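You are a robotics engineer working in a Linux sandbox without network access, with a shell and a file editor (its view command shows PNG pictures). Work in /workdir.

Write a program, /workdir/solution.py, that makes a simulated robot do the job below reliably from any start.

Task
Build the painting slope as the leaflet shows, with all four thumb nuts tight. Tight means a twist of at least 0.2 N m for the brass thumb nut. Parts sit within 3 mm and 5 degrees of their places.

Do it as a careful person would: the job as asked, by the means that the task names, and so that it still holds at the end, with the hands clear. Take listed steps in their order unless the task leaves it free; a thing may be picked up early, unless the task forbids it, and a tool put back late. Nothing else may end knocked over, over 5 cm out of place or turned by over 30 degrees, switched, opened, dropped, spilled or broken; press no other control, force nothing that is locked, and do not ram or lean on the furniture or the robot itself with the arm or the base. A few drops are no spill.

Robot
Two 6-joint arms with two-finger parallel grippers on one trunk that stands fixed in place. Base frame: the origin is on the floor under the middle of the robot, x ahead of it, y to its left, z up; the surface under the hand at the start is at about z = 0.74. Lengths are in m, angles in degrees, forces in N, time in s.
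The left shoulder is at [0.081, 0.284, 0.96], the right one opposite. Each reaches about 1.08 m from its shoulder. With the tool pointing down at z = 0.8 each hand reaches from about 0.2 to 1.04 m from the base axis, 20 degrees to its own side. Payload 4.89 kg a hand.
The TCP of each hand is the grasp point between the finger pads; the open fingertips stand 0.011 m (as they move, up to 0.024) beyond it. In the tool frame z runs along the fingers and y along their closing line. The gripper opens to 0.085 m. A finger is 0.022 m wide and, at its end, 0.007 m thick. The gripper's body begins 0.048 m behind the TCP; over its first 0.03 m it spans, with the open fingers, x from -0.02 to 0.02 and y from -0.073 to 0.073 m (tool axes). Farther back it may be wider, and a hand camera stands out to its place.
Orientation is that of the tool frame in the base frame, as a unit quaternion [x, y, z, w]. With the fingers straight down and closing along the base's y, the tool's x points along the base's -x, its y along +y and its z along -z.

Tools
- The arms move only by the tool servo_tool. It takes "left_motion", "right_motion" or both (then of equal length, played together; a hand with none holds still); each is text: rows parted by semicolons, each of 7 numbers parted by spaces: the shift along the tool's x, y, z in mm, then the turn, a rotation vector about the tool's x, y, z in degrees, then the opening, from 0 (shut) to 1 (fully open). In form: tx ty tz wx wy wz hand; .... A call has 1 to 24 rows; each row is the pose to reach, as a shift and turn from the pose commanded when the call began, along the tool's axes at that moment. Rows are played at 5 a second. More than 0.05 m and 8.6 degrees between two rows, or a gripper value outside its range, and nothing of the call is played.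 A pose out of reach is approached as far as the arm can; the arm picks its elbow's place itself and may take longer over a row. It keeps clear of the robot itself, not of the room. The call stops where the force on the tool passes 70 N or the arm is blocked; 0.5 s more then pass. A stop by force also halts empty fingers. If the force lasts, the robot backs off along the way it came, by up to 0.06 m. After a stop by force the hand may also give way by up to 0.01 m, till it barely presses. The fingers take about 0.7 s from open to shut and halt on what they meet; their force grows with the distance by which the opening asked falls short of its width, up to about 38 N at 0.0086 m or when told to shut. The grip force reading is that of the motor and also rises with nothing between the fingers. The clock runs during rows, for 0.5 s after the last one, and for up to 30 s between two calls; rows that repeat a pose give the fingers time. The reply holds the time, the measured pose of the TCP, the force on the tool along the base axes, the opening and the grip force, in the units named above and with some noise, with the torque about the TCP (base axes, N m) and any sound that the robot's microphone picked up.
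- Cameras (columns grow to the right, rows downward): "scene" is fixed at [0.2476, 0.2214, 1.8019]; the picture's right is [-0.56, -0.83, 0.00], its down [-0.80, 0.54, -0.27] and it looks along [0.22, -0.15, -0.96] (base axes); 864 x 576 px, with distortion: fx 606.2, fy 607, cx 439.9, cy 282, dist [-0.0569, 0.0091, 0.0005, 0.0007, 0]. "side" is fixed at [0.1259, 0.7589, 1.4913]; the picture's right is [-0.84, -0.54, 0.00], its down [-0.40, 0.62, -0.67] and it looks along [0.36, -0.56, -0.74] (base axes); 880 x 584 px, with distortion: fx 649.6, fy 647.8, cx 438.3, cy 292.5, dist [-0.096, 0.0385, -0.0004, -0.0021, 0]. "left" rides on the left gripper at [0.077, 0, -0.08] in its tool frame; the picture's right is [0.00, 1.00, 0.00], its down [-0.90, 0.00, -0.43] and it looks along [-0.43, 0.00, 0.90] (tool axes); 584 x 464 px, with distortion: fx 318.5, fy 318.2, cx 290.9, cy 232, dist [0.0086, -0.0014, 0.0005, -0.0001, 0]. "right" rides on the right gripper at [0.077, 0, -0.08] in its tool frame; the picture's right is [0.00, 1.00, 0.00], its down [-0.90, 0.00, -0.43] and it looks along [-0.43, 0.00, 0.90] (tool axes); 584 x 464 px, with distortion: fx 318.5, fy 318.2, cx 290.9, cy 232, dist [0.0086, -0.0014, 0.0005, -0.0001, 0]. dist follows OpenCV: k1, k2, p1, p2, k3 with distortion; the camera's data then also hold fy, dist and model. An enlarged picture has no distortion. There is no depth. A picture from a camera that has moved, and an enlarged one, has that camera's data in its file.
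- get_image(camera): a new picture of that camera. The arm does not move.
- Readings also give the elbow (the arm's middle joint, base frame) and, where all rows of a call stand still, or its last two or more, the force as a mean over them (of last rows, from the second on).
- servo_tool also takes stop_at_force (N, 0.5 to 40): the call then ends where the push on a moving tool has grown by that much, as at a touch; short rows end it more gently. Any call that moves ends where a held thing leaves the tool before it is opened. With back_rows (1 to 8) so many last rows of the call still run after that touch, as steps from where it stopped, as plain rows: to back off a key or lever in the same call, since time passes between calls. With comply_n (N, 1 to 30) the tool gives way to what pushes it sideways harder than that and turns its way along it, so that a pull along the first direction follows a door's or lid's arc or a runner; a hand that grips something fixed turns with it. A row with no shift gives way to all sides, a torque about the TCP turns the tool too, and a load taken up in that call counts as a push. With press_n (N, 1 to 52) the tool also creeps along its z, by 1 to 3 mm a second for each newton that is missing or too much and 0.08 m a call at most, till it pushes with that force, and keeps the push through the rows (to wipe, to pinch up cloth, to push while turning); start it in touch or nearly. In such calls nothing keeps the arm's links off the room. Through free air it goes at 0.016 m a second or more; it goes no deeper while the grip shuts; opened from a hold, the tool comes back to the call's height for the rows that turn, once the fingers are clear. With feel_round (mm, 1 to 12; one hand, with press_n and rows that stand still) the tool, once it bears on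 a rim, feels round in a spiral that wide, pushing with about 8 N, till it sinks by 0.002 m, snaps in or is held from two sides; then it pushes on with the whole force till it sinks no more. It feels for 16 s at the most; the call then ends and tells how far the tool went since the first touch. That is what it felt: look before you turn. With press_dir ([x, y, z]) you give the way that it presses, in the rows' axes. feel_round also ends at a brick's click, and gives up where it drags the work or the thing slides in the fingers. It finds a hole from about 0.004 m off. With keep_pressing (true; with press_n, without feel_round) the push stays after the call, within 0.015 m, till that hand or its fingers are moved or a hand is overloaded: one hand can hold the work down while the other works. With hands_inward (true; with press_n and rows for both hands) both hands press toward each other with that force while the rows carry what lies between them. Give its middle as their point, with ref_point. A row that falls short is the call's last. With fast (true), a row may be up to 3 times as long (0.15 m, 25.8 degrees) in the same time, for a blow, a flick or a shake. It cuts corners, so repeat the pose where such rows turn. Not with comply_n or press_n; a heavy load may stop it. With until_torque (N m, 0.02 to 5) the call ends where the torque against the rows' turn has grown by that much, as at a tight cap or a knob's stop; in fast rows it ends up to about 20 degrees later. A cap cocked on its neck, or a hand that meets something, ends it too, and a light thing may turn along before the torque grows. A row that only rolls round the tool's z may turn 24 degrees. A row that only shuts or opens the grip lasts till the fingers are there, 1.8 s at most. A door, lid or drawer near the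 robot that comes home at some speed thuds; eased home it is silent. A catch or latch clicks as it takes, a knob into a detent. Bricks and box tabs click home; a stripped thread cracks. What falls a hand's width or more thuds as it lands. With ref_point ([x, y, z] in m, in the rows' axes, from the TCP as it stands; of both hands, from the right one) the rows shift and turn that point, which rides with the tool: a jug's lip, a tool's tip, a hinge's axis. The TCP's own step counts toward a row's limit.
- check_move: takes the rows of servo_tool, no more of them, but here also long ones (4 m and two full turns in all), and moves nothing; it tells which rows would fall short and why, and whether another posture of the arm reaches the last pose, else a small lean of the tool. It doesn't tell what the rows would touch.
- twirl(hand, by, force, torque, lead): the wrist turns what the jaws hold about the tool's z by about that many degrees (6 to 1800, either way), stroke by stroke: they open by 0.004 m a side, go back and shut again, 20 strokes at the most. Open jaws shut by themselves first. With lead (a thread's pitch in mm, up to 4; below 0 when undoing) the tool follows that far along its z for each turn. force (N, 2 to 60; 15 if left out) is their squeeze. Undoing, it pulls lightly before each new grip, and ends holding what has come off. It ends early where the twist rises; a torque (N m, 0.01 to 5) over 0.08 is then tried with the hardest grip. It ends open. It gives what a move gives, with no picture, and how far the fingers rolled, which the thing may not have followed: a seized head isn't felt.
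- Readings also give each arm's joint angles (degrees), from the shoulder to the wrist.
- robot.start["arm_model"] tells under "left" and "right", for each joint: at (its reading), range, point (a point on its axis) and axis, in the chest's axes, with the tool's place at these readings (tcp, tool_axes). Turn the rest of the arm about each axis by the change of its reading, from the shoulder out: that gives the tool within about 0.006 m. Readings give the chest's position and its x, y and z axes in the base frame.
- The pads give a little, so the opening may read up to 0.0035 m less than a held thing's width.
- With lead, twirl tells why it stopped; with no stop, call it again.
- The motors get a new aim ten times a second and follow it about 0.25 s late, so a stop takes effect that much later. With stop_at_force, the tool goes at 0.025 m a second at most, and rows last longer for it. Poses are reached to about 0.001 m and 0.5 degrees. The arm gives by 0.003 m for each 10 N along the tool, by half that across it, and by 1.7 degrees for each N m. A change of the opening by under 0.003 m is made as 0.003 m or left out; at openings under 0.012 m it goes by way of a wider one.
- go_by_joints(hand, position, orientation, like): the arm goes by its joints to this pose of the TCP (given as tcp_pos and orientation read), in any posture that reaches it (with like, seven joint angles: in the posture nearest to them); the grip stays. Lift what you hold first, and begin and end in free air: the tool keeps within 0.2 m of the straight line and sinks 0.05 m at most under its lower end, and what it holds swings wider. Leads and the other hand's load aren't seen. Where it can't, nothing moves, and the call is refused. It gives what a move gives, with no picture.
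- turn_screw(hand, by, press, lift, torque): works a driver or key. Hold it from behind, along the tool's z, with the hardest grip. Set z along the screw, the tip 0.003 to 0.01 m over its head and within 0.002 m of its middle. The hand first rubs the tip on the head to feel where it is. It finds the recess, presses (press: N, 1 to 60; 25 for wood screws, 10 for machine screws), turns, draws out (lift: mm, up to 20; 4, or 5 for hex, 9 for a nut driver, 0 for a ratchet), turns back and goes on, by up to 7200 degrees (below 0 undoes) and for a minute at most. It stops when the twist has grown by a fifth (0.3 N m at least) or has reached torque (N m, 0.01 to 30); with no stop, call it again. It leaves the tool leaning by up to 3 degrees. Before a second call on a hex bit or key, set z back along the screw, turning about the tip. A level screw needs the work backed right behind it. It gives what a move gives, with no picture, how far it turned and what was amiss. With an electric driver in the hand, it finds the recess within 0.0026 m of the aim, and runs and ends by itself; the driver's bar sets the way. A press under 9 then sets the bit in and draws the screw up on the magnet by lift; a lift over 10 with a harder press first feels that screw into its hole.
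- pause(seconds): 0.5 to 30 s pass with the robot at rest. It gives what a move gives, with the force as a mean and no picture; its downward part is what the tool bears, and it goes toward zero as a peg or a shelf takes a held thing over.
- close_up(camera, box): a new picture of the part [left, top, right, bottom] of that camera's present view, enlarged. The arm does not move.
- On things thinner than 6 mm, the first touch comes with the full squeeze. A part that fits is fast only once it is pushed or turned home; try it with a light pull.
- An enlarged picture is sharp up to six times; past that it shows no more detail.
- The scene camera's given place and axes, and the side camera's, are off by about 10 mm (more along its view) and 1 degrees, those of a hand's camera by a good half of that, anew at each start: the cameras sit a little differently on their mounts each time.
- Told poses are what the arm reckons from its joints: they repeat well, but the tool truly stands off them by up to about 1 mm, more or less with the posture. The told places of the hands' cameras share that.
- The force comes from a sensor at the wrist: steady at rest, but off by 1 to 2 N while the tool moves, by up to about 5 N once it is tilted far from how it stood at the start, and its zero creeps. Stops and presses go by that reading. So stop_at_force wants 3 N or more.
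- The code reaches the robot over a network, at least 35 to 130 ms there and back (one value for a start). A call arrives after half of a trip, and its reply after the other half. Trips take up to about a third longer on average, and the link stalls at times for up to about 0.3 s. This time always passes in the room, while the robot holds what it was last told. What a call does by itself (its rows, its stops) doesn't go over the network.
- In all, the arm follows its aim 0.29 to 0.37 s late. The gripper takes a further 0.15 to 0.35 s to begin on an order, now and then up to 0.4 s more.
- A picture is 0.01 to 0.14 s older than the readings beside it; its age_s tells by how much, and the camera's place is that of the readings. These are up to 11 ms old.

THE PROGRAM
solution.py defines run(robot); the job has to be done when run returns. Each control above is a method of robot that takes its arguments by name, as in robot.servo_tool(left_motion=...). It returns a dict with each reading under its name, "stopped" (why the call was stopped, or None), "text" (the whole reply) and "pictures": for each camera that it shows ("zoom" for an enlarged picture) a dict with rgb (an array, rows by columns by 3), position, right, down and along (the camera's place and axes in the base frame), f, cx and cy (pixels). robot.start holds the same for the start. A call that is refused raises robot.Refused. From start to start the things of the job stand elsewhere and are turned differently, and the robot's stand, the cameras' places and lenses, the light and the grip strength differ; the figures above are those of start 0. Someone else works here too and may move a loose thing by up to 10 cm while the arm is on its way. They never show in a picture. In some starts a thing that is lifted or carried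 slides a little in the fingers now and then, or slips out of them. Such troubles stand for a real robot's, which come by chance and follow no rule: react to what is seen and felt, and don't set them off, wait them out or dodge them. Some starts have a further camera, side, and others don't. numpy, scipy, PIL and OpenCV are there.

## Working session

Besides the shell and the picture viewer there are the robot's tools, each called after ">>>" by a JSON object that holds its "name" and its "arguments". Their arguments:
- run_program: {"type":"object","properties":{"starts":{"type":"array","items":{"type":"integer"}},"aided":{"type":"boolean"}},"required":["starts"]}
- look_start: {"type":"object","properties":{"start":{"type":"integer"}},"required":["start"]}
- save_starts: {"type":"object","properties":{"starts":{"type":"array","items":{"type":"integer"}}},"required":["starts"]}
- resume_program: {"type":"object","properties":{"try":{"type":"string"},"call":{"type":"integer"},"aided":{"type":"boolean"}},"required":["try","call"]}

Start 0 reads:
time_s: 0.0
left_tcp_pos: [0.6187, 0.3721, 1.0534]
left_orientation: [0.001, 1.0, -0.001, 0.001]
left_ft_force: [0.0, 0.0, 0.0]
left_torque: [0.0, 0.0, 0.0]
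left_finger_gap: 0.0853
left_finger_force: 0.2
left_joint angles: [-9.0, 8.3, 0.0, 94.2, 102.6, 89.9, -9.0]
left_elbow: [0.1219, 0.4227, 1.381]
right_tcp_pos: [0.5738, -0.1879, 1.0765]
right_orientation: [-0.001, 1.0, -0.001, 0.001]
right_ft_force: [0.0, 0.0, 0.0]
right_torque: [0.0, 0.0, 0.0]
right_finger_gap: 0.0853
right_finger_force: 0.2
right_joint angles: [10.6, 8.2, 0.0, 90.9, 99.2, 90.1, 10.5]
right_elbow: [0.118, -0.402, 1.381]
chest position: [-0.0, 0.0001, 0.9601]
chest axes: [[1.0, 0.0, 0.0], [0.0, 1.0, 0.0], [0.0, 0.0, 1.0]]
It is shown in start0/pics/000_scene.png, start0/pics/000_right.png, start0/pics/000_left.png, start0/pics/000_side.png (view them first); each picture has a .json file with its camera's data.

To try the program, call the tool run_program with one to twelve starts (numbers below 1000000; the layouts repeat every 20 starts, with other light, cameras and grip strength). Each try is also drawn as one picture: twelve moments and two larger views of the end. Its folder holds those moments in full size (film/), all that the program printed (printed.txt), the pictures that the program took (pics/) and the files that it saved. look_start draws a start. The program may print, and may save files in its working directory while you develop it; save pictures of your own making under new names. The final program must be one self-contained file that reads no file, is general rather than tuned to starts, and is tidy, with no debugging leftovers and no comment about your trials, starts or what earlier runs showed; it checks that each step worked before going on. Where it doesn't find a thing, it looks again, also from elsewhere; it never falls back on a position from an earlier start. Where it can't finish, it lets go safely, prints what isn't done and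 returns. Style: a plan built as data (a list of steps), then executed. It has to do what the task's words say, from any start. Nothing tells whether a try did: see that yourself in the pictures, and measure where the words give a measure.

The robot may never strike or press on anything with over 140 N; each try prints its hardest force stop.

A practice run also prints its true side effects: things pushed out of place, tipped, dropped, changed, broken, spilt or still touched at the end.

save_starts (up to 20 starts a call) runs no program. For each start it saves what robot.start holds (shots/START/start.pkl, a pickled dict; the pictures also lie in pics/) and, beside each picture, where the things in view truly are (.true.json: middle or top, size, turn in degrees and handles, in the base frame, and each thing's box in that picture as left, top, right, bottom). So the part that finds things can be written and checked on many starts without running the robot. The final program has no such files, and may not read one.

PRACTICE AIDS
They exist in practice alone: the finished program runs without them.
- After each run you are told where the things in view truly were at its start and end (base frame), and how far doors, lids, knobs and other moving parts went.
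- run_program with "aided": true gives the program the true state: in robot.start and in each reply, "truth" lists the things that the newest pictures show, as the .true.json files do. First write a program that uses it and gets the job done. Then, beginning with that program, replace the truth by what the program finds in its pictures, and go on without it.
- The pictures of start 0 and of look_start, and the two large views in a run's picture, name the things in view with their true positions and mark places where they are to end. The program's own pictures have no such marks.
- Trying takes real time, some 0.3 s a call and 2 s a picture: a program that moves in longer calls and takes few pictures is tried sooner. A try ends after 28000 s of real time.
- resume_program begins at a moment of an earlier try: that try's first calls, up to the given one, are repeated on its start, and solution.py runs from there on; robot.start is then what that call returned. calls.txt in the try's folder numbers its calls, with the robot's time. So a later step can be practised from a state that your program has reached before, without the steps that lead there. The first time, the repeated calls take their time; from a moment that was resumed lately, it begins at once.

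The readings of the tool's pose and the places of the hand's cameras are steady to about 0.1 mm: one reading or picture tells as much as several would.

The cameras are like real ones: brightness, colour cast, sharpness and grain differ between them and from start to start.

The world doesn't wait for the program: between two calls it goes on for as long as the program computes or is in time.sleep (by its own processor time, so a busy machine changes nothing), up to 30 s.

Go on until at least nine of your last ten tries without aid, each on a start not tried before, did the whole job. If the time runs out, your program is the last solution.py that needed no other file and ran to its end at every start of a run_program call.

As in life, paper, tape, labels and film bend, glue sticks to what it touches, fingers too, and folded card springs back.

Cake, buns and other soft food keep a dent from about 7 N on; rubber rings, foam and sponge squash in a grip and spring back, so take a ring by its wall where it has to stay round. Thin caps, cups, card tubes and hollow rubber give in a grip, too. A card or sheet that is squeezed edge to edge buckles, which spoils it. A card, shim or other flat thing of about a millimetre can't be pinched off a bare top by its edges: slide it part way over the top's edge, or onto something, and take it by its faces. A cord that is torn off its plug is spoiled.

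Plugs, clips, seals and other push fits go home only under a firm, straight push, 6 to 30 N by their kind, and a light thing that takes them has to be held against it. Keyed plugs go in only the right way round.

```bash
cd /workdir && ls -laR . | head -50 && cat start0/pics/*.json && python3 --version && nproc && free -g
```

```text
.:
total 16
drwxr-xr-x  4 agent agent 4096 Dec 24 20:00 .
drwxr-xr-x 22 root  root  4096 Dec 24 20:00 ..
drwxr-xr-x  2 agent agent 4096 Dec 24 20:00 pics
drwxr-xr-x  3 agent agent 4096 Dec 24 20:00 start0

./pics:
total 8
drwxr-xr-x 2 agent agent 4096 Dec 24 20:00 .
drwxr-xr-x 4 agent agent 4096 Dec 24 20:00 ..

./start0:
total 12
drwxr-xr-x 3 agent agent 4096 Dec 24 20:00 .
drwxr-xr-x 4 agent agent 4096 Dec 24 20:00 ..
drwxr-xr-x 2 agent agent 4096 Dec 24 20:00 pics

./start0/pics:
total 2228
drwxr-xr-x 2 agent agent   4096 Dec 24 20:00 .
drwxr-xr-x 3 agent agent   4096 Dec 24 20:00 ..
-rw-r--r-- 1 agent agent    276 Jan  1  1970 000_left.json
-rw-r--r-- 1 agent agent 326256 Jan  1  1970 000_left.png
-rw-r--r-- 1 agent agent    276 Jan  1  1970 000_right.json
-rw-r--r-- 1 agent agent 384241 Jan  1  1970 000_right.png
-rw-r--r-- 1 agent agent    276 Jan  1  1970 000_scene.json
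-rw-r--r-- 1 agent agent 726635 Jan  1  1970 000_scene.png
-rw-r--r-- 1 agent agent    276 Jan  1  1970 000_side.json
-rw-r--r-- 1 agent agent 811169 Jan  1  1970 000_side.png
{"position": [0.5412, 0.3725, 1.1338], "right": [0.0006, 1.0, -0.0011], "down": [0.9017, -0.0001, 0.4323], "along": [0.4323, -0.0012, -0.9017], "f": 318.5, "cx": 290.9, "cy": 232.0, "fy": 318.2, "dist": [0.0086, -0.0014, 0.0005, -0.0001, 0], "model": "radial", "age_s": 0.124}{"position": [0.4966, -0.1872, 1.1566], "right": [-0.0021, 1.0, -0.002], "down": [0.9015, 0.0028, 0.4326], "along": [0.4326, -0.0009, -0.9015], "f": 318.5, "cx": 290.9, "cy": 232.0, "fy": 318.2, "dist": [0.0086, -0.0014, 0.0005, -0.0001, 0], "model": "radial", "age_s": 0.113}{"position": [0.2476, 0.2214, 1.8019], "right": [-0.5581, -0.8298, 0.0], "down": [-0.799, 0.5374, -0.2697], "along": [0.2238, -0.1505, -0.9629], "f": 606.2, "cx": 439.9, "cy": 282.0, "fy": 607.0, "dist": [-0.0569, 0.0091, 0.0005, 0.0007, 0], "model": "radial", "age_s": 0.117}{"position": [0.1259, 0.7589, 1.4913], "right": [-0.8403, -0.542, 0.0], "down": [-0.4027, 0.6242, -0.6695], "along": [0.3629, -0.5626, -0.7428], "f": 649.6, "cx": 438.3, "cy": 292.5, "fy": 647.8, "dist": [-0.096, 0.0385, -0.0004, -0.0021, 0], "model": "radial", "age_s": 0.13}Python 3.13.15
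2
               total        used        free      shared  buff/cache   available
Mem:               3           0           3           0           0           3
Swap:              0           0           0
```

View /workdir/start0/pics/000_scene.png

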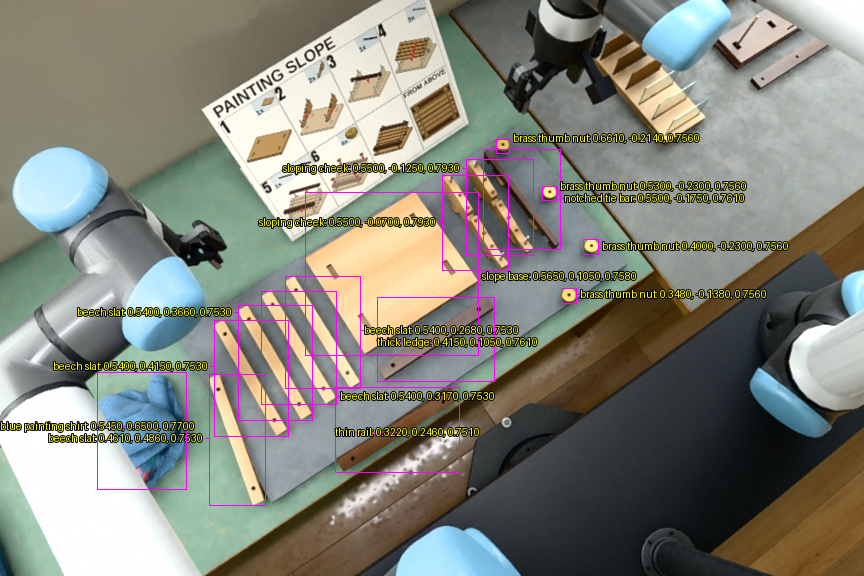

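View /workdir/start0/pics/000_right.png

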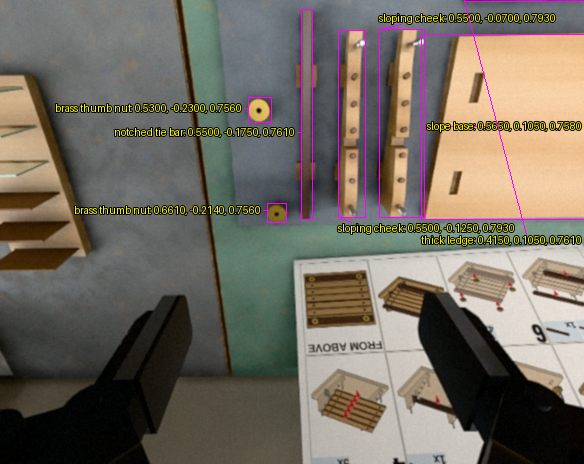

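View /workdir/start0/pics/000_left.png

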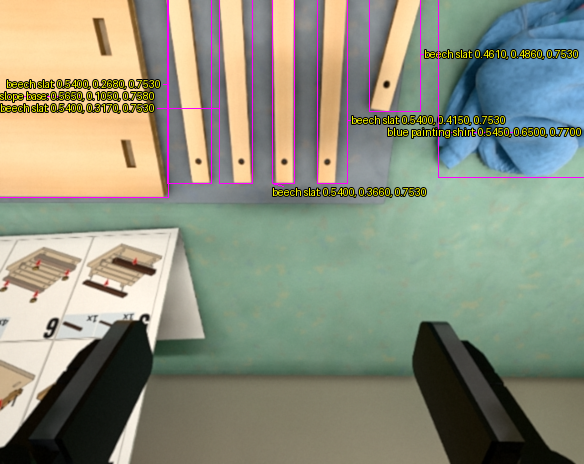

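View /workdir/start0/pics/000_side.png

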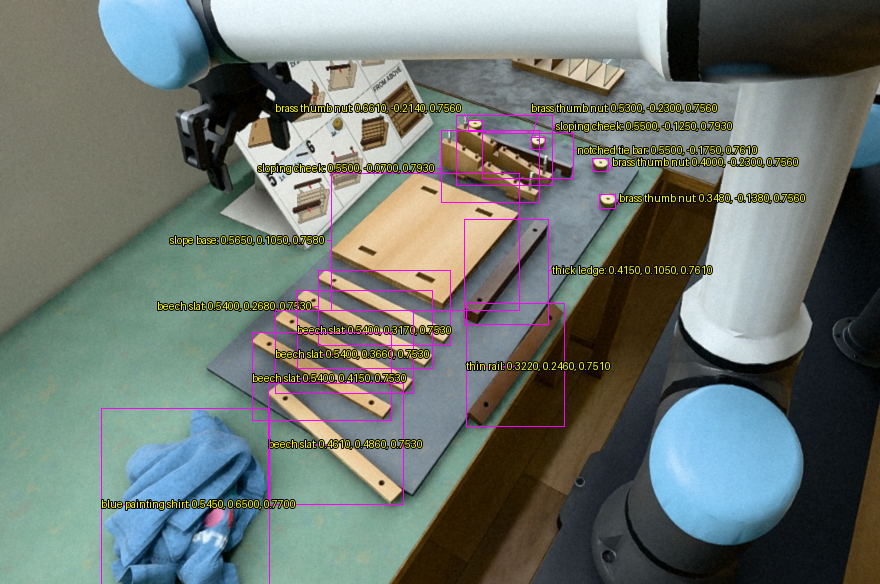

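>>> {"name": "save_starts", "arguments": {"starts": [0,1,2,3,4,5,6,7,8,9,10,11,12,13,14,15,16,17,18,19]}}

```text
shots/0: start.pkl, pics/000_scene.true.json, pics/000_right.true.json, pics/000_left.true.json, pics/000_side.true.json
shots/1: start.pkl, pics/000_scene.true.json, pics/000_right.true.json, pics/000_left.true.json, pics/000_side.true.json
shots/2: start.pkl, pics/000_scene.true.json, pics/000_right.true.json, pics/000_left.true.json, pics/000_side.true.json
shots/3: start.pkl, pics/000_scene.true.json, pics/000_right.true.json, pics/000_left.true.json, pics/000_side.true.json
shots/4: start.pkl, pics/000_scene.true.json, pics/000_right.true.json, pics/000_left.true.json, pics/000_side.true.json
shots/5: start.pkl, pics/000_scene.true.json, pics/000_right.true.json, pics/000_left.true.json, pics/000_side.true.json
shots/6: start.pkl, pics/000_scene.true.json, pics/000_right.true.json, pics/000_left.true.json, pics/000_side.true.json
shots/7: start.pkl, pics/000_scene.true.json, pics/000_right.true.json, pics/000_left.true.json, pics/000_side.true.json
shots/8: start.pkl, pics/000_scene.true.json, pics/000_right.true.json, pics/000_left.true.json, pics/000_side.true.json
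shots/9: start.pkl, pics/000_scene.true.json, pics/000_right.true.json, pics/000_left.true.json, pics/000_side.true.json
shots/10: start.pkl, pics/000_scene.true.json, pics/000_right.true.json, pics/000_left.true.json, pics/000_side.true.json
shots/11: start.pkl, pics/000_scene.true.json, pics/000_right.true.json, pics/000_left.true.json, pics/000_side.true.json
shots/12: start.pkl, pics/000_scene.true.json, pics/000_right.true.json, pics/000_left.true.json, pics/000_side.true.json
shots/13: start.pkl, pics/000_scene.true.json, pics/000_right.true.json, pics/000_left.true.json, pics/000_side.true.json
shots/14: start.pkl, pics/000_scene.true.json, pics/000_right.true.json, pics/000_left.true.json, pics/000_side.true.json
shots/15: start.pkl, pics/000_scene.true.json, pics/000_right.true.json, pics/000_left.true.json, pics/000_side.true.json
shots/16: start.pkl, pics/000_scene.true.json, pics/000_right.true.json, pics/000_left.true.json, pics/000_side.true.json
shots/17: start.pkl, pics/000_scene.true.json, pics/000_right.true.json, pics/000_left.true.json, pics/000_side.true.json
shots/18: start.pkl, pics/000_scene.true.json, pics/000_right.true.json, pics/000_left.true.json, pics/000_side.true.json
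shots/19: start.pkl, pics/000_scene.true.json, pics/000_right.true.json, pics/000_left.true.json, pics/000_side.true.json
```

```bash
cd /workdir && ls shots/0 shots/0/pics && cat shots/0/pics/000_scene.true.json && python3 -c "
import pickle
d=pickle.load(open('shots/0/start.pkl','rb'))
for k,v in d.items():
    if k=='pictures':
        for c,p in v.items(): print(c,{a:(b if a!='rgb' else b.shape) for a,b in p.items()})
    else: print(k,repr(v))
"; pip list 2>/dev/null
```

```text
shots/0:
pics
start.pkl

shots/0/pics:
000_left.json
000_left.png
000_left.true.json
000_right.json
000_right.png
000_right.true.json
000_scene.json
000_scene.png
000_scene.true.json
000_side.json
000_side.png
000_side.true.json
{"time_s": 0.0, "things": [{"name": "slope base", "centre": [0.565, 0.105, 0.758], "size": [0.24, 0.21, 0.018], "yaw": -90.0, "tilt": 0, "foot_top_z": [0.749, 0.767], "box": [305, 192, 478, 355]}, {"name": "sloping cheek", "centre": [0.55, -0.07, 0.793], "size": [0.014, 0.192, 0.088], "yaw": -90.0, "tilt": 0, "foot_top_z": [0.749, 0.837], "box": [442, 175, 508, 270]}, {"name": "sloping cheek", "centre": [0.55, -0.125, 0.793], "size": [0.014, 0.192, 0.088], "yaw": -90.0, "tilt": 0, "foot_top_z": [0.749, 0.837], "box": [466, 159, 533, 255]}, {"name": "notched tie bar", "centre": [0.55, -0.175, 0.761], "size": [0.23, 0.01, 0.024], "yaw": 0.0, "tilt": 0, "foot_top_z": [0.749, 0.773], "box": [483, 149, 560, 249]}, {"name": "beech slat", "centre": [0.54, 0.268, 0.753], "size": [0.23, 0.02, 0.009], "yaw": 0.0, "tilt": 0, "foot_top_z": [0.749, 0.758], "box": [285, 276, 360, 388]}, {"name": "beech slat", "centre": [0.54, 0.317, 0.753], "size": [0.23, 0.02, 0.009], "yaw": 0.0, "tilt": 0, "foot_top_z": [0.749, 0.758], "box": [261, 291, 336, 404]}, {"name": "beech slat", "centre":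 [0.54, 0.366, 0.753], "size": [0.23, 0.02, 0.009], "yaw": 0.0, "tilt": 0, "foot_top_z": [0.749, 0.758], "box": [238, 305, 312, 420]}, {"name": "beech slat", "centre": [0.54, 0.415, 0.753], "size": [0.23, 0.02, 0.009], "yaw": 0.0, "tilt": 0, "foot_top_z": [0.749, 0.758], "box": [214, 320, 288, 436]}, {"name": "beech slat", "centre": [0.461, 0.486, 0.753], "size": [0.23, 0.02, 0.009], "yaw": 171.0, "tilt": 0, "foot_top_z": [0.749, 0.758], "box": [209, 374, 265, 505]}, {"name": "thick ledge", "centre": [0.415, 0.105, 0.761], "size": [0.23, 0.024, 0.024], "yaw": -90.0, "tilt": 0, "foot_top_z": [0.749, 0.773], "box": [377, 297, 494, 381]}, {"name": "thin rail", "centre": [0.322, 0.246, 0.751], "size": [0.23, 0.024, 0.012], "yaw": -92.0, "tilt": 27, "foot_top_z": [0.74, 0.762], "box": [335, 387, 459, 472]}, {"name": "brass thumb nut", "centre": [0.4, -0.23, 0.756], "size": [0.026, 0.026, 0.014], "yaw": 90.0, "tilt": 0, "foot_top_z": [0.749, 0.763], "box": [583, 239, 598, 254]}, {"name": "brass thumb nut", "centre": [0.348, -0.138, 0.756], "size": [0.026, 0.026, 0.014], "yaw": -74.0, "tilt": 0, "foot_top_z": [0.749, 0.763], "box": [561, 288, 576, 303]}, {"name": "brass thumb nut", "centre": [0.53, -0.23, 0.756], "size": [0.026, 0.026, 0.014], "yaw": 90.0, "tilt": 0, "foot_top_z": [0.749, 0.763], "box": [542, 186, 556, 200]}, {"name": "brass thumb nut", "centre": [0.661, -0.214, 0.756], "size": [0.026, 0.026, 0.014], "yaw": -143.0, "tilt": 0, "foot_top_z": [0.749, 0.763], "box": [496, 139, 509, 153]}, {"name": "blue painting shirt", "centre": [0.545, 0.65, 0.77], "corners": [[0.432, 0.687, 0.746], [0.544, 0.55, 0.749], [0.638, 0.555, 0.755], [0.555, 0.756, 0.753]], "top_z": 0.828, "own_corners": [[0.622, 0.629, 0.742], [0.556, 0.679, 0.744], [0.557, 0.736, 0.741], [0.6, 0.561,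 0.741]], "lies_open": 0.18, "neck": [0.446, 0.675, 0.749], "box": [97, 372, 186, 489]}]}stopped None
text 'time_s: 0.0\nleft_tcp_pos: [0.6187, 0.3721, 1.0534]\nleft_orientation: [0.001, 1.0, -0.001, 0.001]\nleft_ft_force: [0.0, 0.0, 0.0]\nleft_torque: [0.0, 0.0, 0.0]\nleft_finger_gap: 0.0853\nleft_finger_force: 0.2\nleft_joint angles: [-9.0, 8.3, 0.0, 94.2, 102.6, 89.9, -9.0]\nleft_elbow: [0.1219, 0.4227, 1.381]\nright_tcp_pos: [0.5738, -0.1879, 1.0765]\nright_orientation: [-0.001, 1.0, -0.001, 0.001]\nright_ft_force: [0.0, 0.0, 0.0]\nright_torque: [0.0, 0.0, 0.0]\nright_finger_gap: 0.0853\nright_finger_force: 0.2\nright_joint angles: [10.6, 8.2, 0.0, 90.9, 99.2, 90.1, 10.5]\nright_elbow: [0.118, -0.402, 1.381]\nchest position: [-0.0, 0.0001, 0.9601]\nchest axes: [[1.0, 0.0, 0.0], [0.0, 1.0, 0.0], [0.0, 0.0, 1.0]]'
time_s 0.0
left_tcp_pos [0.6187, 0.3721, 1.0534]
left_orientation [0.001, 1.0, -0.001, 0.001]
left_ft_force [0.0, 0.0, 0.0]
left_torque [0.0, 0.0, 0.0]
left_finger_gap 0.0853
left_finger_force 0.2
left_joint angles [-9.0, 8.3, 0.0, 94.2, 102.6, 89.9, -9.0]
left_elbow [0.1219, 0.4227, 1.381]
right_tcp_pos [0.5738, -0.1879, 1.0765]
right_orientation [-0.001, 1.0, -0.001, 0.001]
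right_ft_force [0.0, 0.0, 0.0]
right_torque [0.0, 0.0, 0.0]
right_finger_gap 0.0853
right_finger_force 0.2
right_joint angles [10.6, 8.2, 0.0, 90.9, 99.2, 90.1, 10.5]
right_elbow [0.118, -0.402, 1.381]
chest position [-0.0, 0.0001, 0.9601]
chest axes [[1.0, 0.0, 0.0], [0.0, 1.0, 0.0], [0.0, 0.0, 1.0]]
scene {'position': array([0.2476, 0.2214, 1.8019]), 'right': array([-0.5581, -0.8298,  0.    ]), 'down': array([-0.799 ,  0.5374, -0.2697]), 'along': array([ 0.2238, -0.1505, -0.9629]), 'f': 606.2, 'cx': 439.9, 'cy': 282.0, 'fy': 607.0, 'dist': array([-0.0569,  0.0091,  0.0005,  0.0007,  0.    ]), 'model': 'radial', 'age_s': 0.117, 'rgb': (576, 864, 3)}
right {'position': array([ 0.4966, -0.1872,  1.1566]), 'right': array([-0.0021,  1.    , -0.002 ]), 'down': array([0.9015, 0.0028, 0.4326]), 'along': array([ 4.326e-01, -9.000e-04, -9.015e-01]), 'f': 318.5, 'cx': 290.9, 'cy': 232.0, 'fy': 318.2, 'dist': array([ 0.0086, -0.0014,  0.0005, -0.0001,  0.    ]), 'model': 'radial', 'age_s': 0.113, 'rgb': (464, 584, 3)}
left {'position': array([0.5412, 0.3725, 1.1338]), 'right': array([ 6.0e-04,  1.0e+00, -1.1e-03]), 'down': array([ 9.017e-01, -1.000e-04,  4.323e-01]), 'along': array([ 0.4323, -0.0012, -0.9017]), 'f': 318.5, 'cx': 290.9, 'cy': 232.0, 'fy': 318.2, 'dist': array([ 0.0086, -0.0014,  0.0005, -0.0001,  0.    ]), 'model': 'radial', 'age_s': 0.124, 'rgb': (464, 584, 3)}
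side {'position': array([0.1259, 0.7589, 1.4913]), 'right': array([-0.8403, -0.542 ,  0.    ]), 'down': array([-0.4027,  0.6242, -0.6695]), 'along': array([ 0.3629, -0.5626, -0.7428]), 'f': 649.6, 'cx': 438.3, 'cy': 292.5, 'fy': 647.8, 'dist': array([-0.096 ,  0.0385, -0.0004, -0.0021,  0.    ]), 'model': 'radial', 'age_s': 0.13, 'rgb': (584, 880, 3)}
arm_model {'left': {'at': [-8.97, 8.33, 0.0, 94.23, 102.59, 89.92, -9.03], 'range': [[-170.0, 170.0], [-95.0, 112.0], [0.0, 0.0], [2.0, 164.0], [-66.0, 273.0], [-170.0, 170.0], [-175.0, 175.0]], 'point': [[0.06, 0.42, 0.0], [0.0815, 0.2837, 0.0], [0.0815, 0.2837, 0.0], [0.1219, 0.4227, 0.4205], [0.4998, 0.4823, 0.3353], [0.5196, 0.3569, 0.3353], [0.6185, 0.3724, 0.2354]], 'axis': [[0.0, 0.0, -1.0], [-0.1559, 0.9878, 0.0], [0.0, 0.0, 0.0], [-0.1559, 0.9878, 0.0], [0.1559, -0.9878, 0.0], [0.9878, 0.1559, 0.0007], [-0.0009, 0.0013, 1.0]], 'slides': [False, False, False, False, False, False, False], 'tcp': [0.6186, 0.3722, 0.0933], 'tool_axes': [[-1.0, 0.0011, -0.0009], [0.0011, 1.0, -0.0013], [0.0009, -0.0013, -1.0]]}, 'right': {'at': [10.62, 8.19, 0.0, 90.93, 99.17, 90.12, 10.53], 'range': [[-170.0, 170.0], [-95.0, 112.0], [0.0, 0.0], [2.0, 164.0], [-66.0, 273.0], [-170.0, 170.0], [-175.0, 175.0]], 'point': [[0.06, -0.42, 0.0], [0.0346, -0.2844, 0.0], [0.0346, -0.2844, 0.0], [0.1182, -0.402, 0.4207], [0.4986, -0.3306, 0.3585], [0.4752, -0.2058, 0.3585], [0.5736, -0.1875, 0.2586]], 'axis': [[0.0, 0.0, 1.0], [-0.1844, 0.9829, 0.0], [0.0, 0.0, 0.0], [-0.1844, 0.9829, 0.0], [0.1844, -0.9829, 0.0], [-0.9829, -0.1844, -0.0009], [0.0013, -0.0019, -1.0]], 'slides': [False, False, False, False, False, False, False], 'tcp': [0.5738, -0.1878, 0.1166], 'tool_axes': [[-1.0, -0.0016, -0.0013], [-0.0016, 1.0, -0.0019], [0.0013, -0.0019, -1.0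]]}}
```

```bash
cd /workdir && python3 -c "
import numpy, scipy, cv2, PIL
print(numpy.__version__, scipy.__version__, cv2.__version__, PIL.__version__)
try:
    import matplotlib; print('mpl')
except Exception as e: print(e)
from PIL import Image
import pickle
ims=[]
for s in range(20):
    d=pickle.load(open(f'shots/{s}/start.pkl','rb'))
    print(s, list(d['pictures'].keys()), d['left_tcp_pos'], d['right_tcp_pos'], d['chest position'], d['pictures']['scene']['position'], d['pictures']['scene']['rgb'].shape, d['pictures']['scene']['f'], d['pictures']['left']['rgb'].shape, d['pictures']['left']['f'])
    ims.append(Image.fromarray(d['pictures']['scene']['rgb']))
for k in range(0,20,4):
    W=Image.new('RGB',(1728,1152))
    for i in range(4):
        W.paste(ims[k+i].resize((864,576)),((i%2)*864,(i//2)*576))
    W.save(f'/tmp/m{k}.png')
"
```

```text
2.3.5 1.16.1 4.12.0 12.3.0
No module named 'matplotlib'
0 ['scene', 'right', 'left', 'side'] [0.6187, 0.3721, 1.0534] [0.5738, -0.1879, 1.0765] [-0.0, 0.0001, 0.9601] [0.2476 0.2214 1.8019] (576, 864, 3) 606.2 (464, 584, 3) 318.5
1 ['scene', 'right', 'left', 'side'] [0.6773, 0.2606, 1.0468] [0.5419, -0.1425, 0.9934] [-0.0, 0.0001, 0.9599] [0.2647 0.1397 1.7862] (576, 864, 3) 676.8 (464, 584, 3) 318.5
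2 ['scene', 'right', 'left', 'side'] [0.6023, 0.2022, 1.0628] [0.6923, -0.4077, 1.0013] [0.0001, 0.0, 0.9599] [ 0.4021 -0.0258  1.8079] (576, 864, 3) 602.6 (464, 584, 3) 318.5
3 ['scene', 'right', 'left', 'side'] [0.5371, 0.1635, 0.9934] [0.7226, -0.3319, 0.9926] [-0.0002, 0.0002, 0.9599] [0.2448 0.1308 1.8262] (576, 864, 3) 618.3 (464, 584, 3) 318.5
4 ['scene', 'right', 'left', 'side'] [0.552, 0.099, 1.0362] [0.6673, -0.3594, 1.0038] [0.0002, -0.0001, 0.9601] [ 0.2958 -0.1836  1.7665] (576, 864, 3) 624.4 (464, 584, 3) 318.5
5 ['scene', 'right', 'left', 'side'] [0.6213, 0.3822, 1.0242] [0.6439, -0.2218, 0.9978] [-0.0001, -0.0, 0.9601] [0.6454 0.0829 1.8977] (576, 864, 3) 605.9 (464, 584, 3) 318.5
6 ['scene', 'right', 'left', 'side'] [0.5485, 0.1175, 1.036] [0.6781, -0.4347, 1.0225] [0.0001, -0.0001, 0.9601] [ 0.2733 -0.056   1.8167] (576, 864, 3) 613.4 (464, 584, 3) 318.5
7 ['scene', 'right', 'left', 'side'] [0.5888, 0.2346, 1.0063] [0.615, -0.3347, 1.0689] [0.0001, -0.0003, 0.9598] [ 0.2939 -0.0563  1.7596] (576, 864, 3) 624.8 (464, 584, 3) 318.5
8 ['scene', 'right', 'left', 'side'] [0.6312, 0.3423, 1.0474] [0.5619, -0.2106, 1.0233] [-0.0, 0.0001, 0.9598] [ 0.2951 -0.0382  1.7674] (576, 864, 3) 622.2 (464, 584, 3) 318.5
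9 ['scene', 'right', 'left', 'side'] [0.6236, 0.2763, 1.0168] [0.524, -0.1998, 1.0165] [0.0001, 0.0, 0.96] [0.2414 0.0883 1.8451] (576, 864, 3) 716.8 (464, 584, 3) 318.5
10 ['scene', 'right', 'left', 'side'] [0.655, 0.3463, 1.0377] [0.6019, -0.1714, 1.0586] [0.0001, 0.0001, 0.96] [ 0.4282 -0.0094  1.7818] (576, 864, 3) 701.8 (464, 584, 3) 318.5
11 ['scene', 'right', 'left', 'side'] [0.6489, 0.3494, 1.0765] [0.6062, -0.1847, 1.0462] [-0.0001, -0.0001, 0.9601] [0.4086 0.0575 1.8219] (576, 864, 3) 673.7 (464, 584, 3) 318.5
12 ['scene', 'right', 'left', 'side'] [0.5293, 0.1855, 1.0291] [0.6762, -0.2885, 1.0149] [0.0001, 0.0, 0.9601] [ 0.336  -0.0702  1.7712] (576, 864, 3) 633.2 (464, 584, 3) 318.5
13 ['scene', 'right', 'left', 'side'] [0.5428, 0.1406, 1.0489] [0.5473, -0.3517, 1.0201] [-0.0, -0.0001, 0.9599] [0.2012 0.087  1.7913] (576, 864, 3) 614.7 (464, 584, 3) 318.5
14 ['scene', 'right', 'left', 'side'] [0.5171, 0.3048, 1.0868] [0.6063, -0.1729, 1.0568] [-0.0001, -0.0001, 0.9599] [0.2835 0.0481 1.7548] (576, 864, 3) 674.2 (464, 584, 3) 318.5
15 ['scene', 'right', 'left', 'side'] [0.5993, 0.2848, 1.0677] [0.5103, -0.2327, 1.0915] [0.0001, 0.0, 0.9601] [0.1533 0.1117 1.8094] (576, 864, 3) 698.2 (464, 584, 3) 318.5
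16 ['scene', 'right', 'left', 'side'] [0.507, 0.3602, 1.0597] [0.55, -0.106, 0.9918] [0.0001, -0.0, 0.96] [0.4303 0.3854 1.8243] (576, 864, 3) 606.9 (464, 584, 3) 318.5
17 ['scene', 'right', 'left', 'side'] [0.5046, 0.2442, 1.0648] [0.5497, -0.2543, 0.9942] [0.0001, -0.0, 0.9599] [ 0.4345 -0.1325  1.7467] (576, 864, 3) 591.4 (464, 584, 3) 318.5
18 ['scene', 'right', 'left', 'side'] [0.5416, 0.1445, 1.0472] [0.6888, -0.3975, 1.0104] [0.0001, -0.0002, 0.9601] [ 0.4218 -0.0928  1.8036] (576, 864, 3) 649.1 (464, 584, 3) 318.5
19 ['scene', 'right', 'left', 'side'] [0.6336, 0.3339, 0.999] [0.6797, -0.2855, 1.0535] [-0.0, 0.0001, 0.9601] [0.4048 0.0037 1.7875] (576, 864, 3) 637.4 (464, 584, 3) 318.5
```

View /tmp/m0.png

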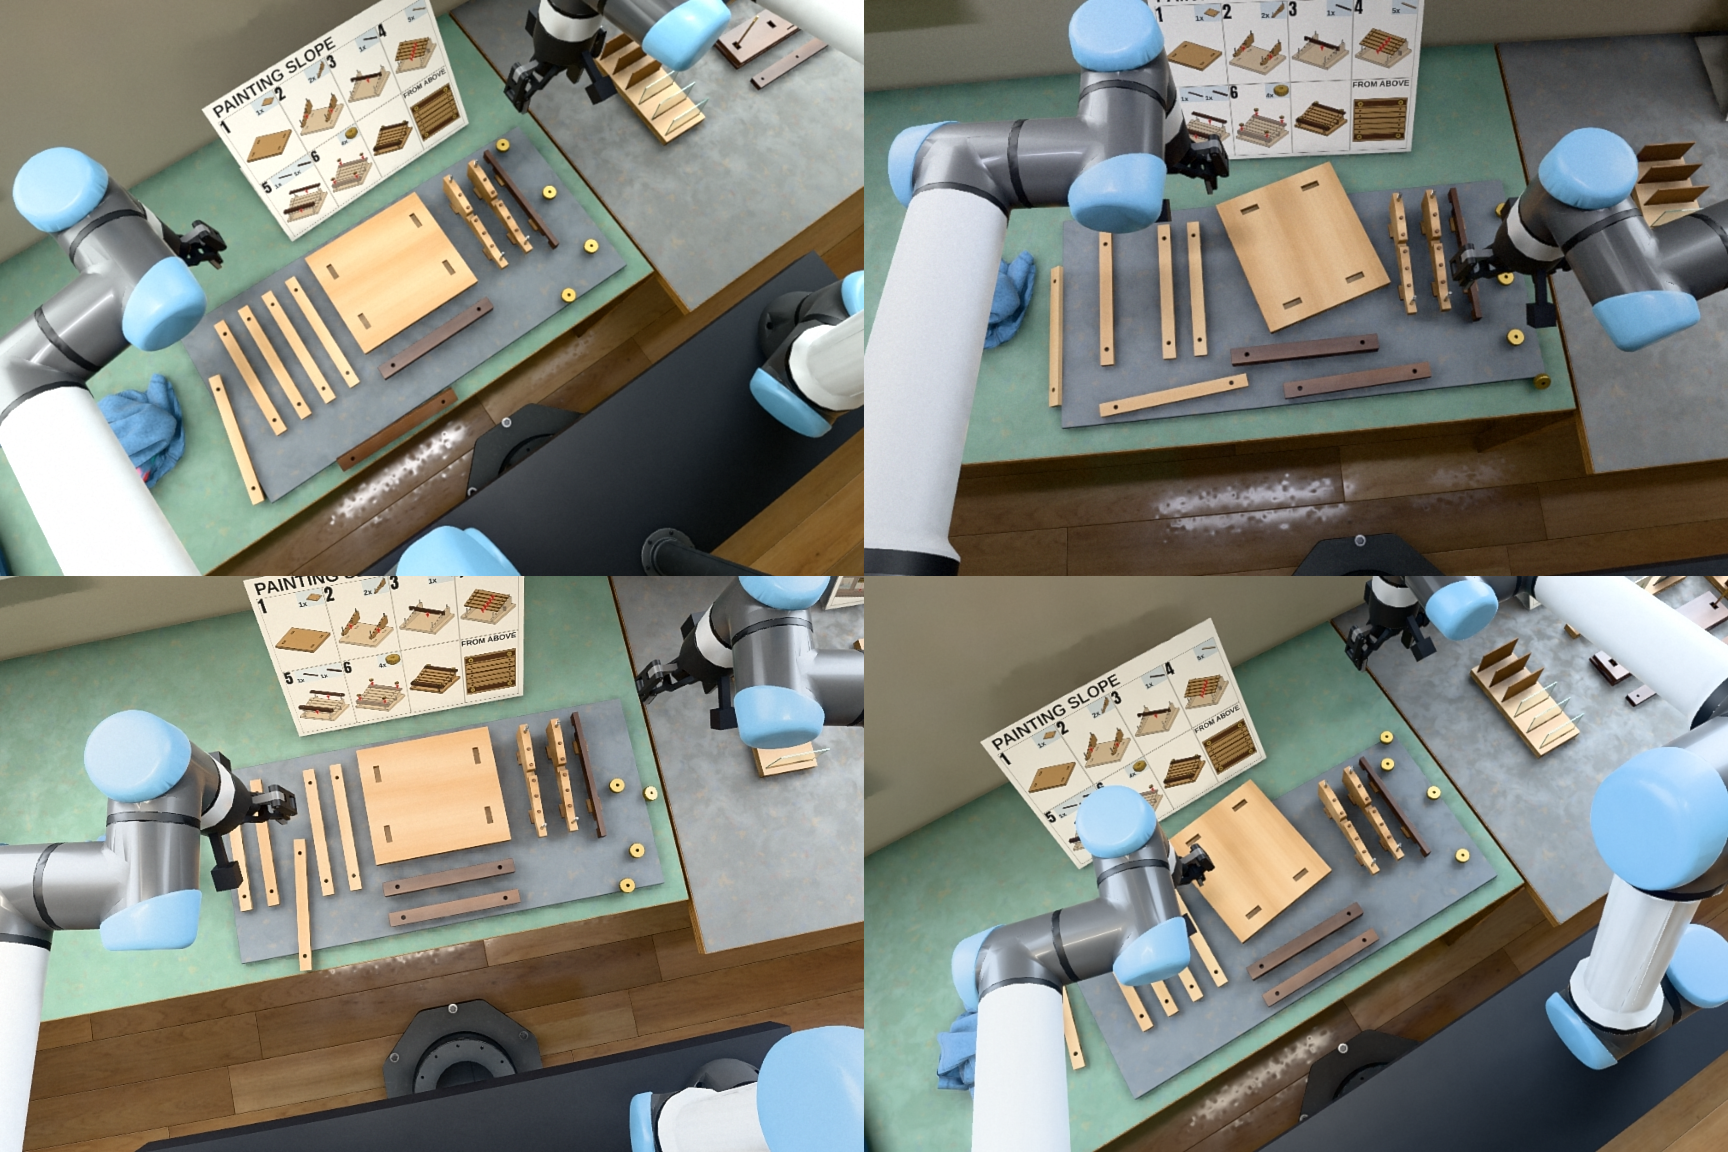

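```bash
cd /workdir && python3 -c "
import json
short={'slope base':'B','sloping cheek':'C','notched tie bar':'T','beech slat':'S','thick ledge':'L','thin rail':'R','brass thumb nut':'N'}
for s in range(20):
    seen={}
    for c in ['scene','side','left','right']:
        for t in json.load(open(f'shots/{s}/pics/000_{c}.true.json'))['things']:
            seen[(t['name'],tuple(t.get('centre',[0])))]=t
    out=[]
    for k in sorted(seen):
        t=seen[k]
        if t['name'] in short:
            c=t['centre']
            out.append('%s(%d,%d,%d|%d%s)'%(short[t['name']],c[0]*1000,c[1]*1000,c[2]*1000,t['yaw'],' t%d'%t['tilt'] if t['tilt'] else ''))
        elif 'shirt' not in t['name']: out.append(t['name'])
    print(s,' '.join(out))
"
```

```text
0 S(461,486,753|171) S(540,268,753|0) S(540,317,753|0) S(540,366,753|0) S(540,415,753|0) N(348,-138,756|-74) N(400,-230,756|90) N(530,-230,756|90) N(661,-214,756|-143) T(550,-175,761|0) B(565,105,758|-90) C(550,-125,793|-90) C(550,-70,793|-90) L(415,105,761|-90) R(322,246,751|-92 t27)
1 S(475,314,753|-83) S(590,502,749|1 t32) S(646,419,753|1) S(648,321,753|1) S(649,272,753|1) N(446,-258,752|-112 t49) N(517,-228,756|91) N(618,-231,756|105) N(737,-251,756|45) grey drawing board T(666,-170,761|1) B(706,96,758|18) C(664,-65,793|-89) C(665,-120,793|-89) L(526,107,761|-89) R(473,30,755|-87)
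2 S(518,215,753|174) S(640,118,753|0) S(640,167,753|0) S(640,265,753|0) S(640,314,753|0) N(443,-349,756|51) N(500,-380,756|90) N(597,-430,749|-93 t17) N(621,-372,756|-103) clear pane T(650,-325,761|0) B(665,-45,758|-90) C(650,-275,793|-90) C(650,-220,793|-90) L(515,-45,761|-90) R(462,-45,755|-90)
3 S(540,168,753|0) S(540,217,753|0) S(540,266,753|0) S(540,315,753|0) S(542,426,744|-11) N(400,-330,756|90) N(533,-358,756|125) N(630,-315,756|65) N(681,-347,756|20) grey drawing board T(550,-275,761|0) B(604,18,758|9) C(550,-225,793|-90) C(550,-170,793|-90) L(415,5,761|-90) R(362,5,755|-90)
4 S(590,118,753|0) S(590,167,753|0) S(590,216,753|0) S(590,265,753|0) S(590,314,753|0) N(450,-380,756|90) N(459,-261,756|3) N(569,-396,756|-93) N(692,-384,756|82) grey drawing board T(600,-325,761|0) B(615,-45,758|-90) C(600,-275,793|-90) C(600,-220,793|-90) L(465,-45,761|-90) R(399,-198,755|-99)
5 S(640,268,753|0) S(640,317,753|0) S(640,366,753|0) S(640,415,753|0) S(716,493,753|13 t14) N(453,-113,756|-177) N(500,-230,756|90) N(520,-132,756|159) N(601,-256,756|178) T(777,-274,761|91 t4) B(665,105,758|-90) C(650,-125,793|-90) C(650,-70,793|-90) L(515,105,761|-90) R(462,105,755|-90)
6 S(473,255,753|177) S(522,361,753|2) S(524,312,753|2) S(527,214,753|2) S(528,165,753|2) N(380,-255,756|-125) N(402,-337,756|92) N(511,-332,756|12) N(680,-365,756|-52) grey drawing board T(551,-277,761|2) B(571,-2,758|-175) C(548,-172,793|-88) C(549,-227,793|-88) L(408,-1,761|-88) R(355,-3,755|-88)
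7 S(640,168,753|0) S(640,217,753|0) S(640,266,753|0) S(640,315,753|0) S(640,364,753|0) N(500,-330,756|90) N(605,-368,756|0) N(743,-329,756|27) N(795,-317,749|89 t17) grey drawing board T(650,-275,761|0) B(752,-18,757|93 t1) C(650,-225,793|-90) C(650,-170,793|-90) L(512,22,761|84) R(462,5,755|-90)
8 S(590,268,753|0) S(590,317,753|0) S(590,366,753|0) S(590,415,753|0) S(590,464,753|0) N(450,-230,756|90) N(460,-122,756|107) N(588,-240,756|-15) N(718,-220,756|60) grey drawing board T(600,-175,761|0) B(615,105,758|-90) C(600,-125,793|-90) C(600,-70,793|-90) L(465,105,761|-90) R(410,-124,755|-89)
9 S(540,268,753|0) S(540,317,753|0) S(540,366,753|0) S(540,464,753|0) S(628,514,744|4) N(339,-201,756|128) N(400,-230,756|90) N(458,-164,756|90) N(528,-267,756|-141) leaflet T(695,-177,752|-91) B(565,105,758|-90) C(550,-125,793|-90) C(550,-70,793|-90) L(415,105,761|-90) R(342,180,755|88)
10 S(564,255,753|1) S(690,317,753|0) S(690,366,753|0) S(690,415,753|0) S(743,479,753|164) N(509,-87,756|-69) N(550,-230,756|90) N(569,-136,756|-133) N(652,-255,756|-122) grey drawing board T(700,-175,761|0) B(720,84,758|93) C(700,-125,793|-90) C(700,-70,793|-90) L(565,105,761|-90) R(512,105,755|-90)
11 S(607,314,753|179) S(690,415,753|0) S(724,267,753|-6) S(756,493,753|-173 t20) S(803,365,753|-3) N(510,-42,756|-20) N(550,-230,756|90) N(682,-219,756|-172) N(795,-280,749|-60 t18) grey drawing board T(743,-176,761|0) B(715,105,758|-90) C(700,-125,793|-90) C(700,-70,793|-90) L(565,105,761|-90) R(512,105,755|-90)
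12 S(584,358,753|1) S(585,260,753|1) S(585,309,753|1) S(586,162,753|1) S(586,211,753|1) N(389,-302,756|-13) N(451,-337,756|91) N(581,-336,756|91) N(656,-336,756|95) grey drawing board T(601,-280,761|1) B(649,25,757|-5 t1) C(599,-175,793|-89) C(600,-230,793|-89) L(463,-2,761|-89) R(410,-2,755|-89)
13 S(498,200,753|-5) S(590,118,753|0) S(590,265,753|0) S(590,314,753|0) S(664,359,744|-179) N(450,-380,756|90) N(568,-394,756|-62) N(678,-429,749|19 t19) N(694,-370,756|69) grey drawing board T(600,-325,761|0) B(659,-57,758|20) C(600,-275,793|-90) C(600,-220,793|-90) L(465,-45,761|-90) R(412,-45,755|-90)
14 S(633,312,753|0) S(633,361,753|0) S(633,410,753|0) S(633,459,753|0) S(634,263,753|0) N(484,-107,756|80) N(497,-236,756|90) N(615,-230,756|-114) N(692,-253,756|148) grey drawing board T(647,-180,761|0) B(660,100,758|-90) C(646,-130,793|-90) C(646,-75,793|-90) L(510,99,761|-90) R(457,98,755|-90)
15 S(594,269,753|0) S(594,318,753|0) S(594,367,753|0) S(594,416,753|0) S(595,220,753|0) N(458,-279,756|90) N(522,-253,756|136) N(588,-278,756|90) N(630,-212,756|-163) grey drawing board T(372,-331,745|95 t90) B(621,57,758|-90) C(607,-173,793|-90) C(607,-118,793|-90) L(471,56,761|-90) R(418,56,755|-90)
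16 S(640,318,753|0) S(640,367,753|0) S(640,416,753|0) S(640,465,753|0) S(660,545,752|-167 t13) N(500,-180,756|90) N(620,-161,756|99) N(683,-197,756|-119) N(784,-203,756|132) grey drawing board T(591,-105,761|-178) B(749,138,757|-82 t1) C(650,-75,793|-90) C(650,-20,793|-90) L(515,155,761|-90) R(462,155,755|-90)
17 S(545,275,753|1) S(577,418,753|0) S(624,320,753|2) S(627,222,753|2) S(639,366,753|6) N(439,-186,756|101) N(480,-160,756|-81) N(501,-279,756|92) N(631,-276,756|92) grey drawing board T(650,-220,761|2) B(731,36,757|1 t1) C(647,-115,793|-88) C(648,-170,793|-88) L(507,56,761|-88) R(454,54,755|-88)
18 S(579,330,753|-166) S(640,118,753|0) S(640,167,753|0) S(640,216,753|0) S(640,265,753|0) N(425,-237,750|-83 t26) N(500,-380,756|90) N(630,-380,756|90) N(647,-430,753|174 t90) grey drawing board T(650,-325,761|0) B(665,-45,758|-90) C(650,-275,793|-90) C(650,-220,793|-90) L(515,-45,761|-90) R(455,31,755|99)
19 S(644,373,753|0) S(644,422,753|0) S(644,471,753|0) S(645,275,753|0) S(645,324,753|0) N(509,-224,756|90) N(620,-261,756|-143) N(690,-225,756|-4) N(775,-210,756|127) grey drawing board T(659,-168,761|0) B(721,98,758|77) C(658,-118,793|-90) C(658,-63,793|-90) L(521,111,761|-90) R(463,187,755|-79)
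```

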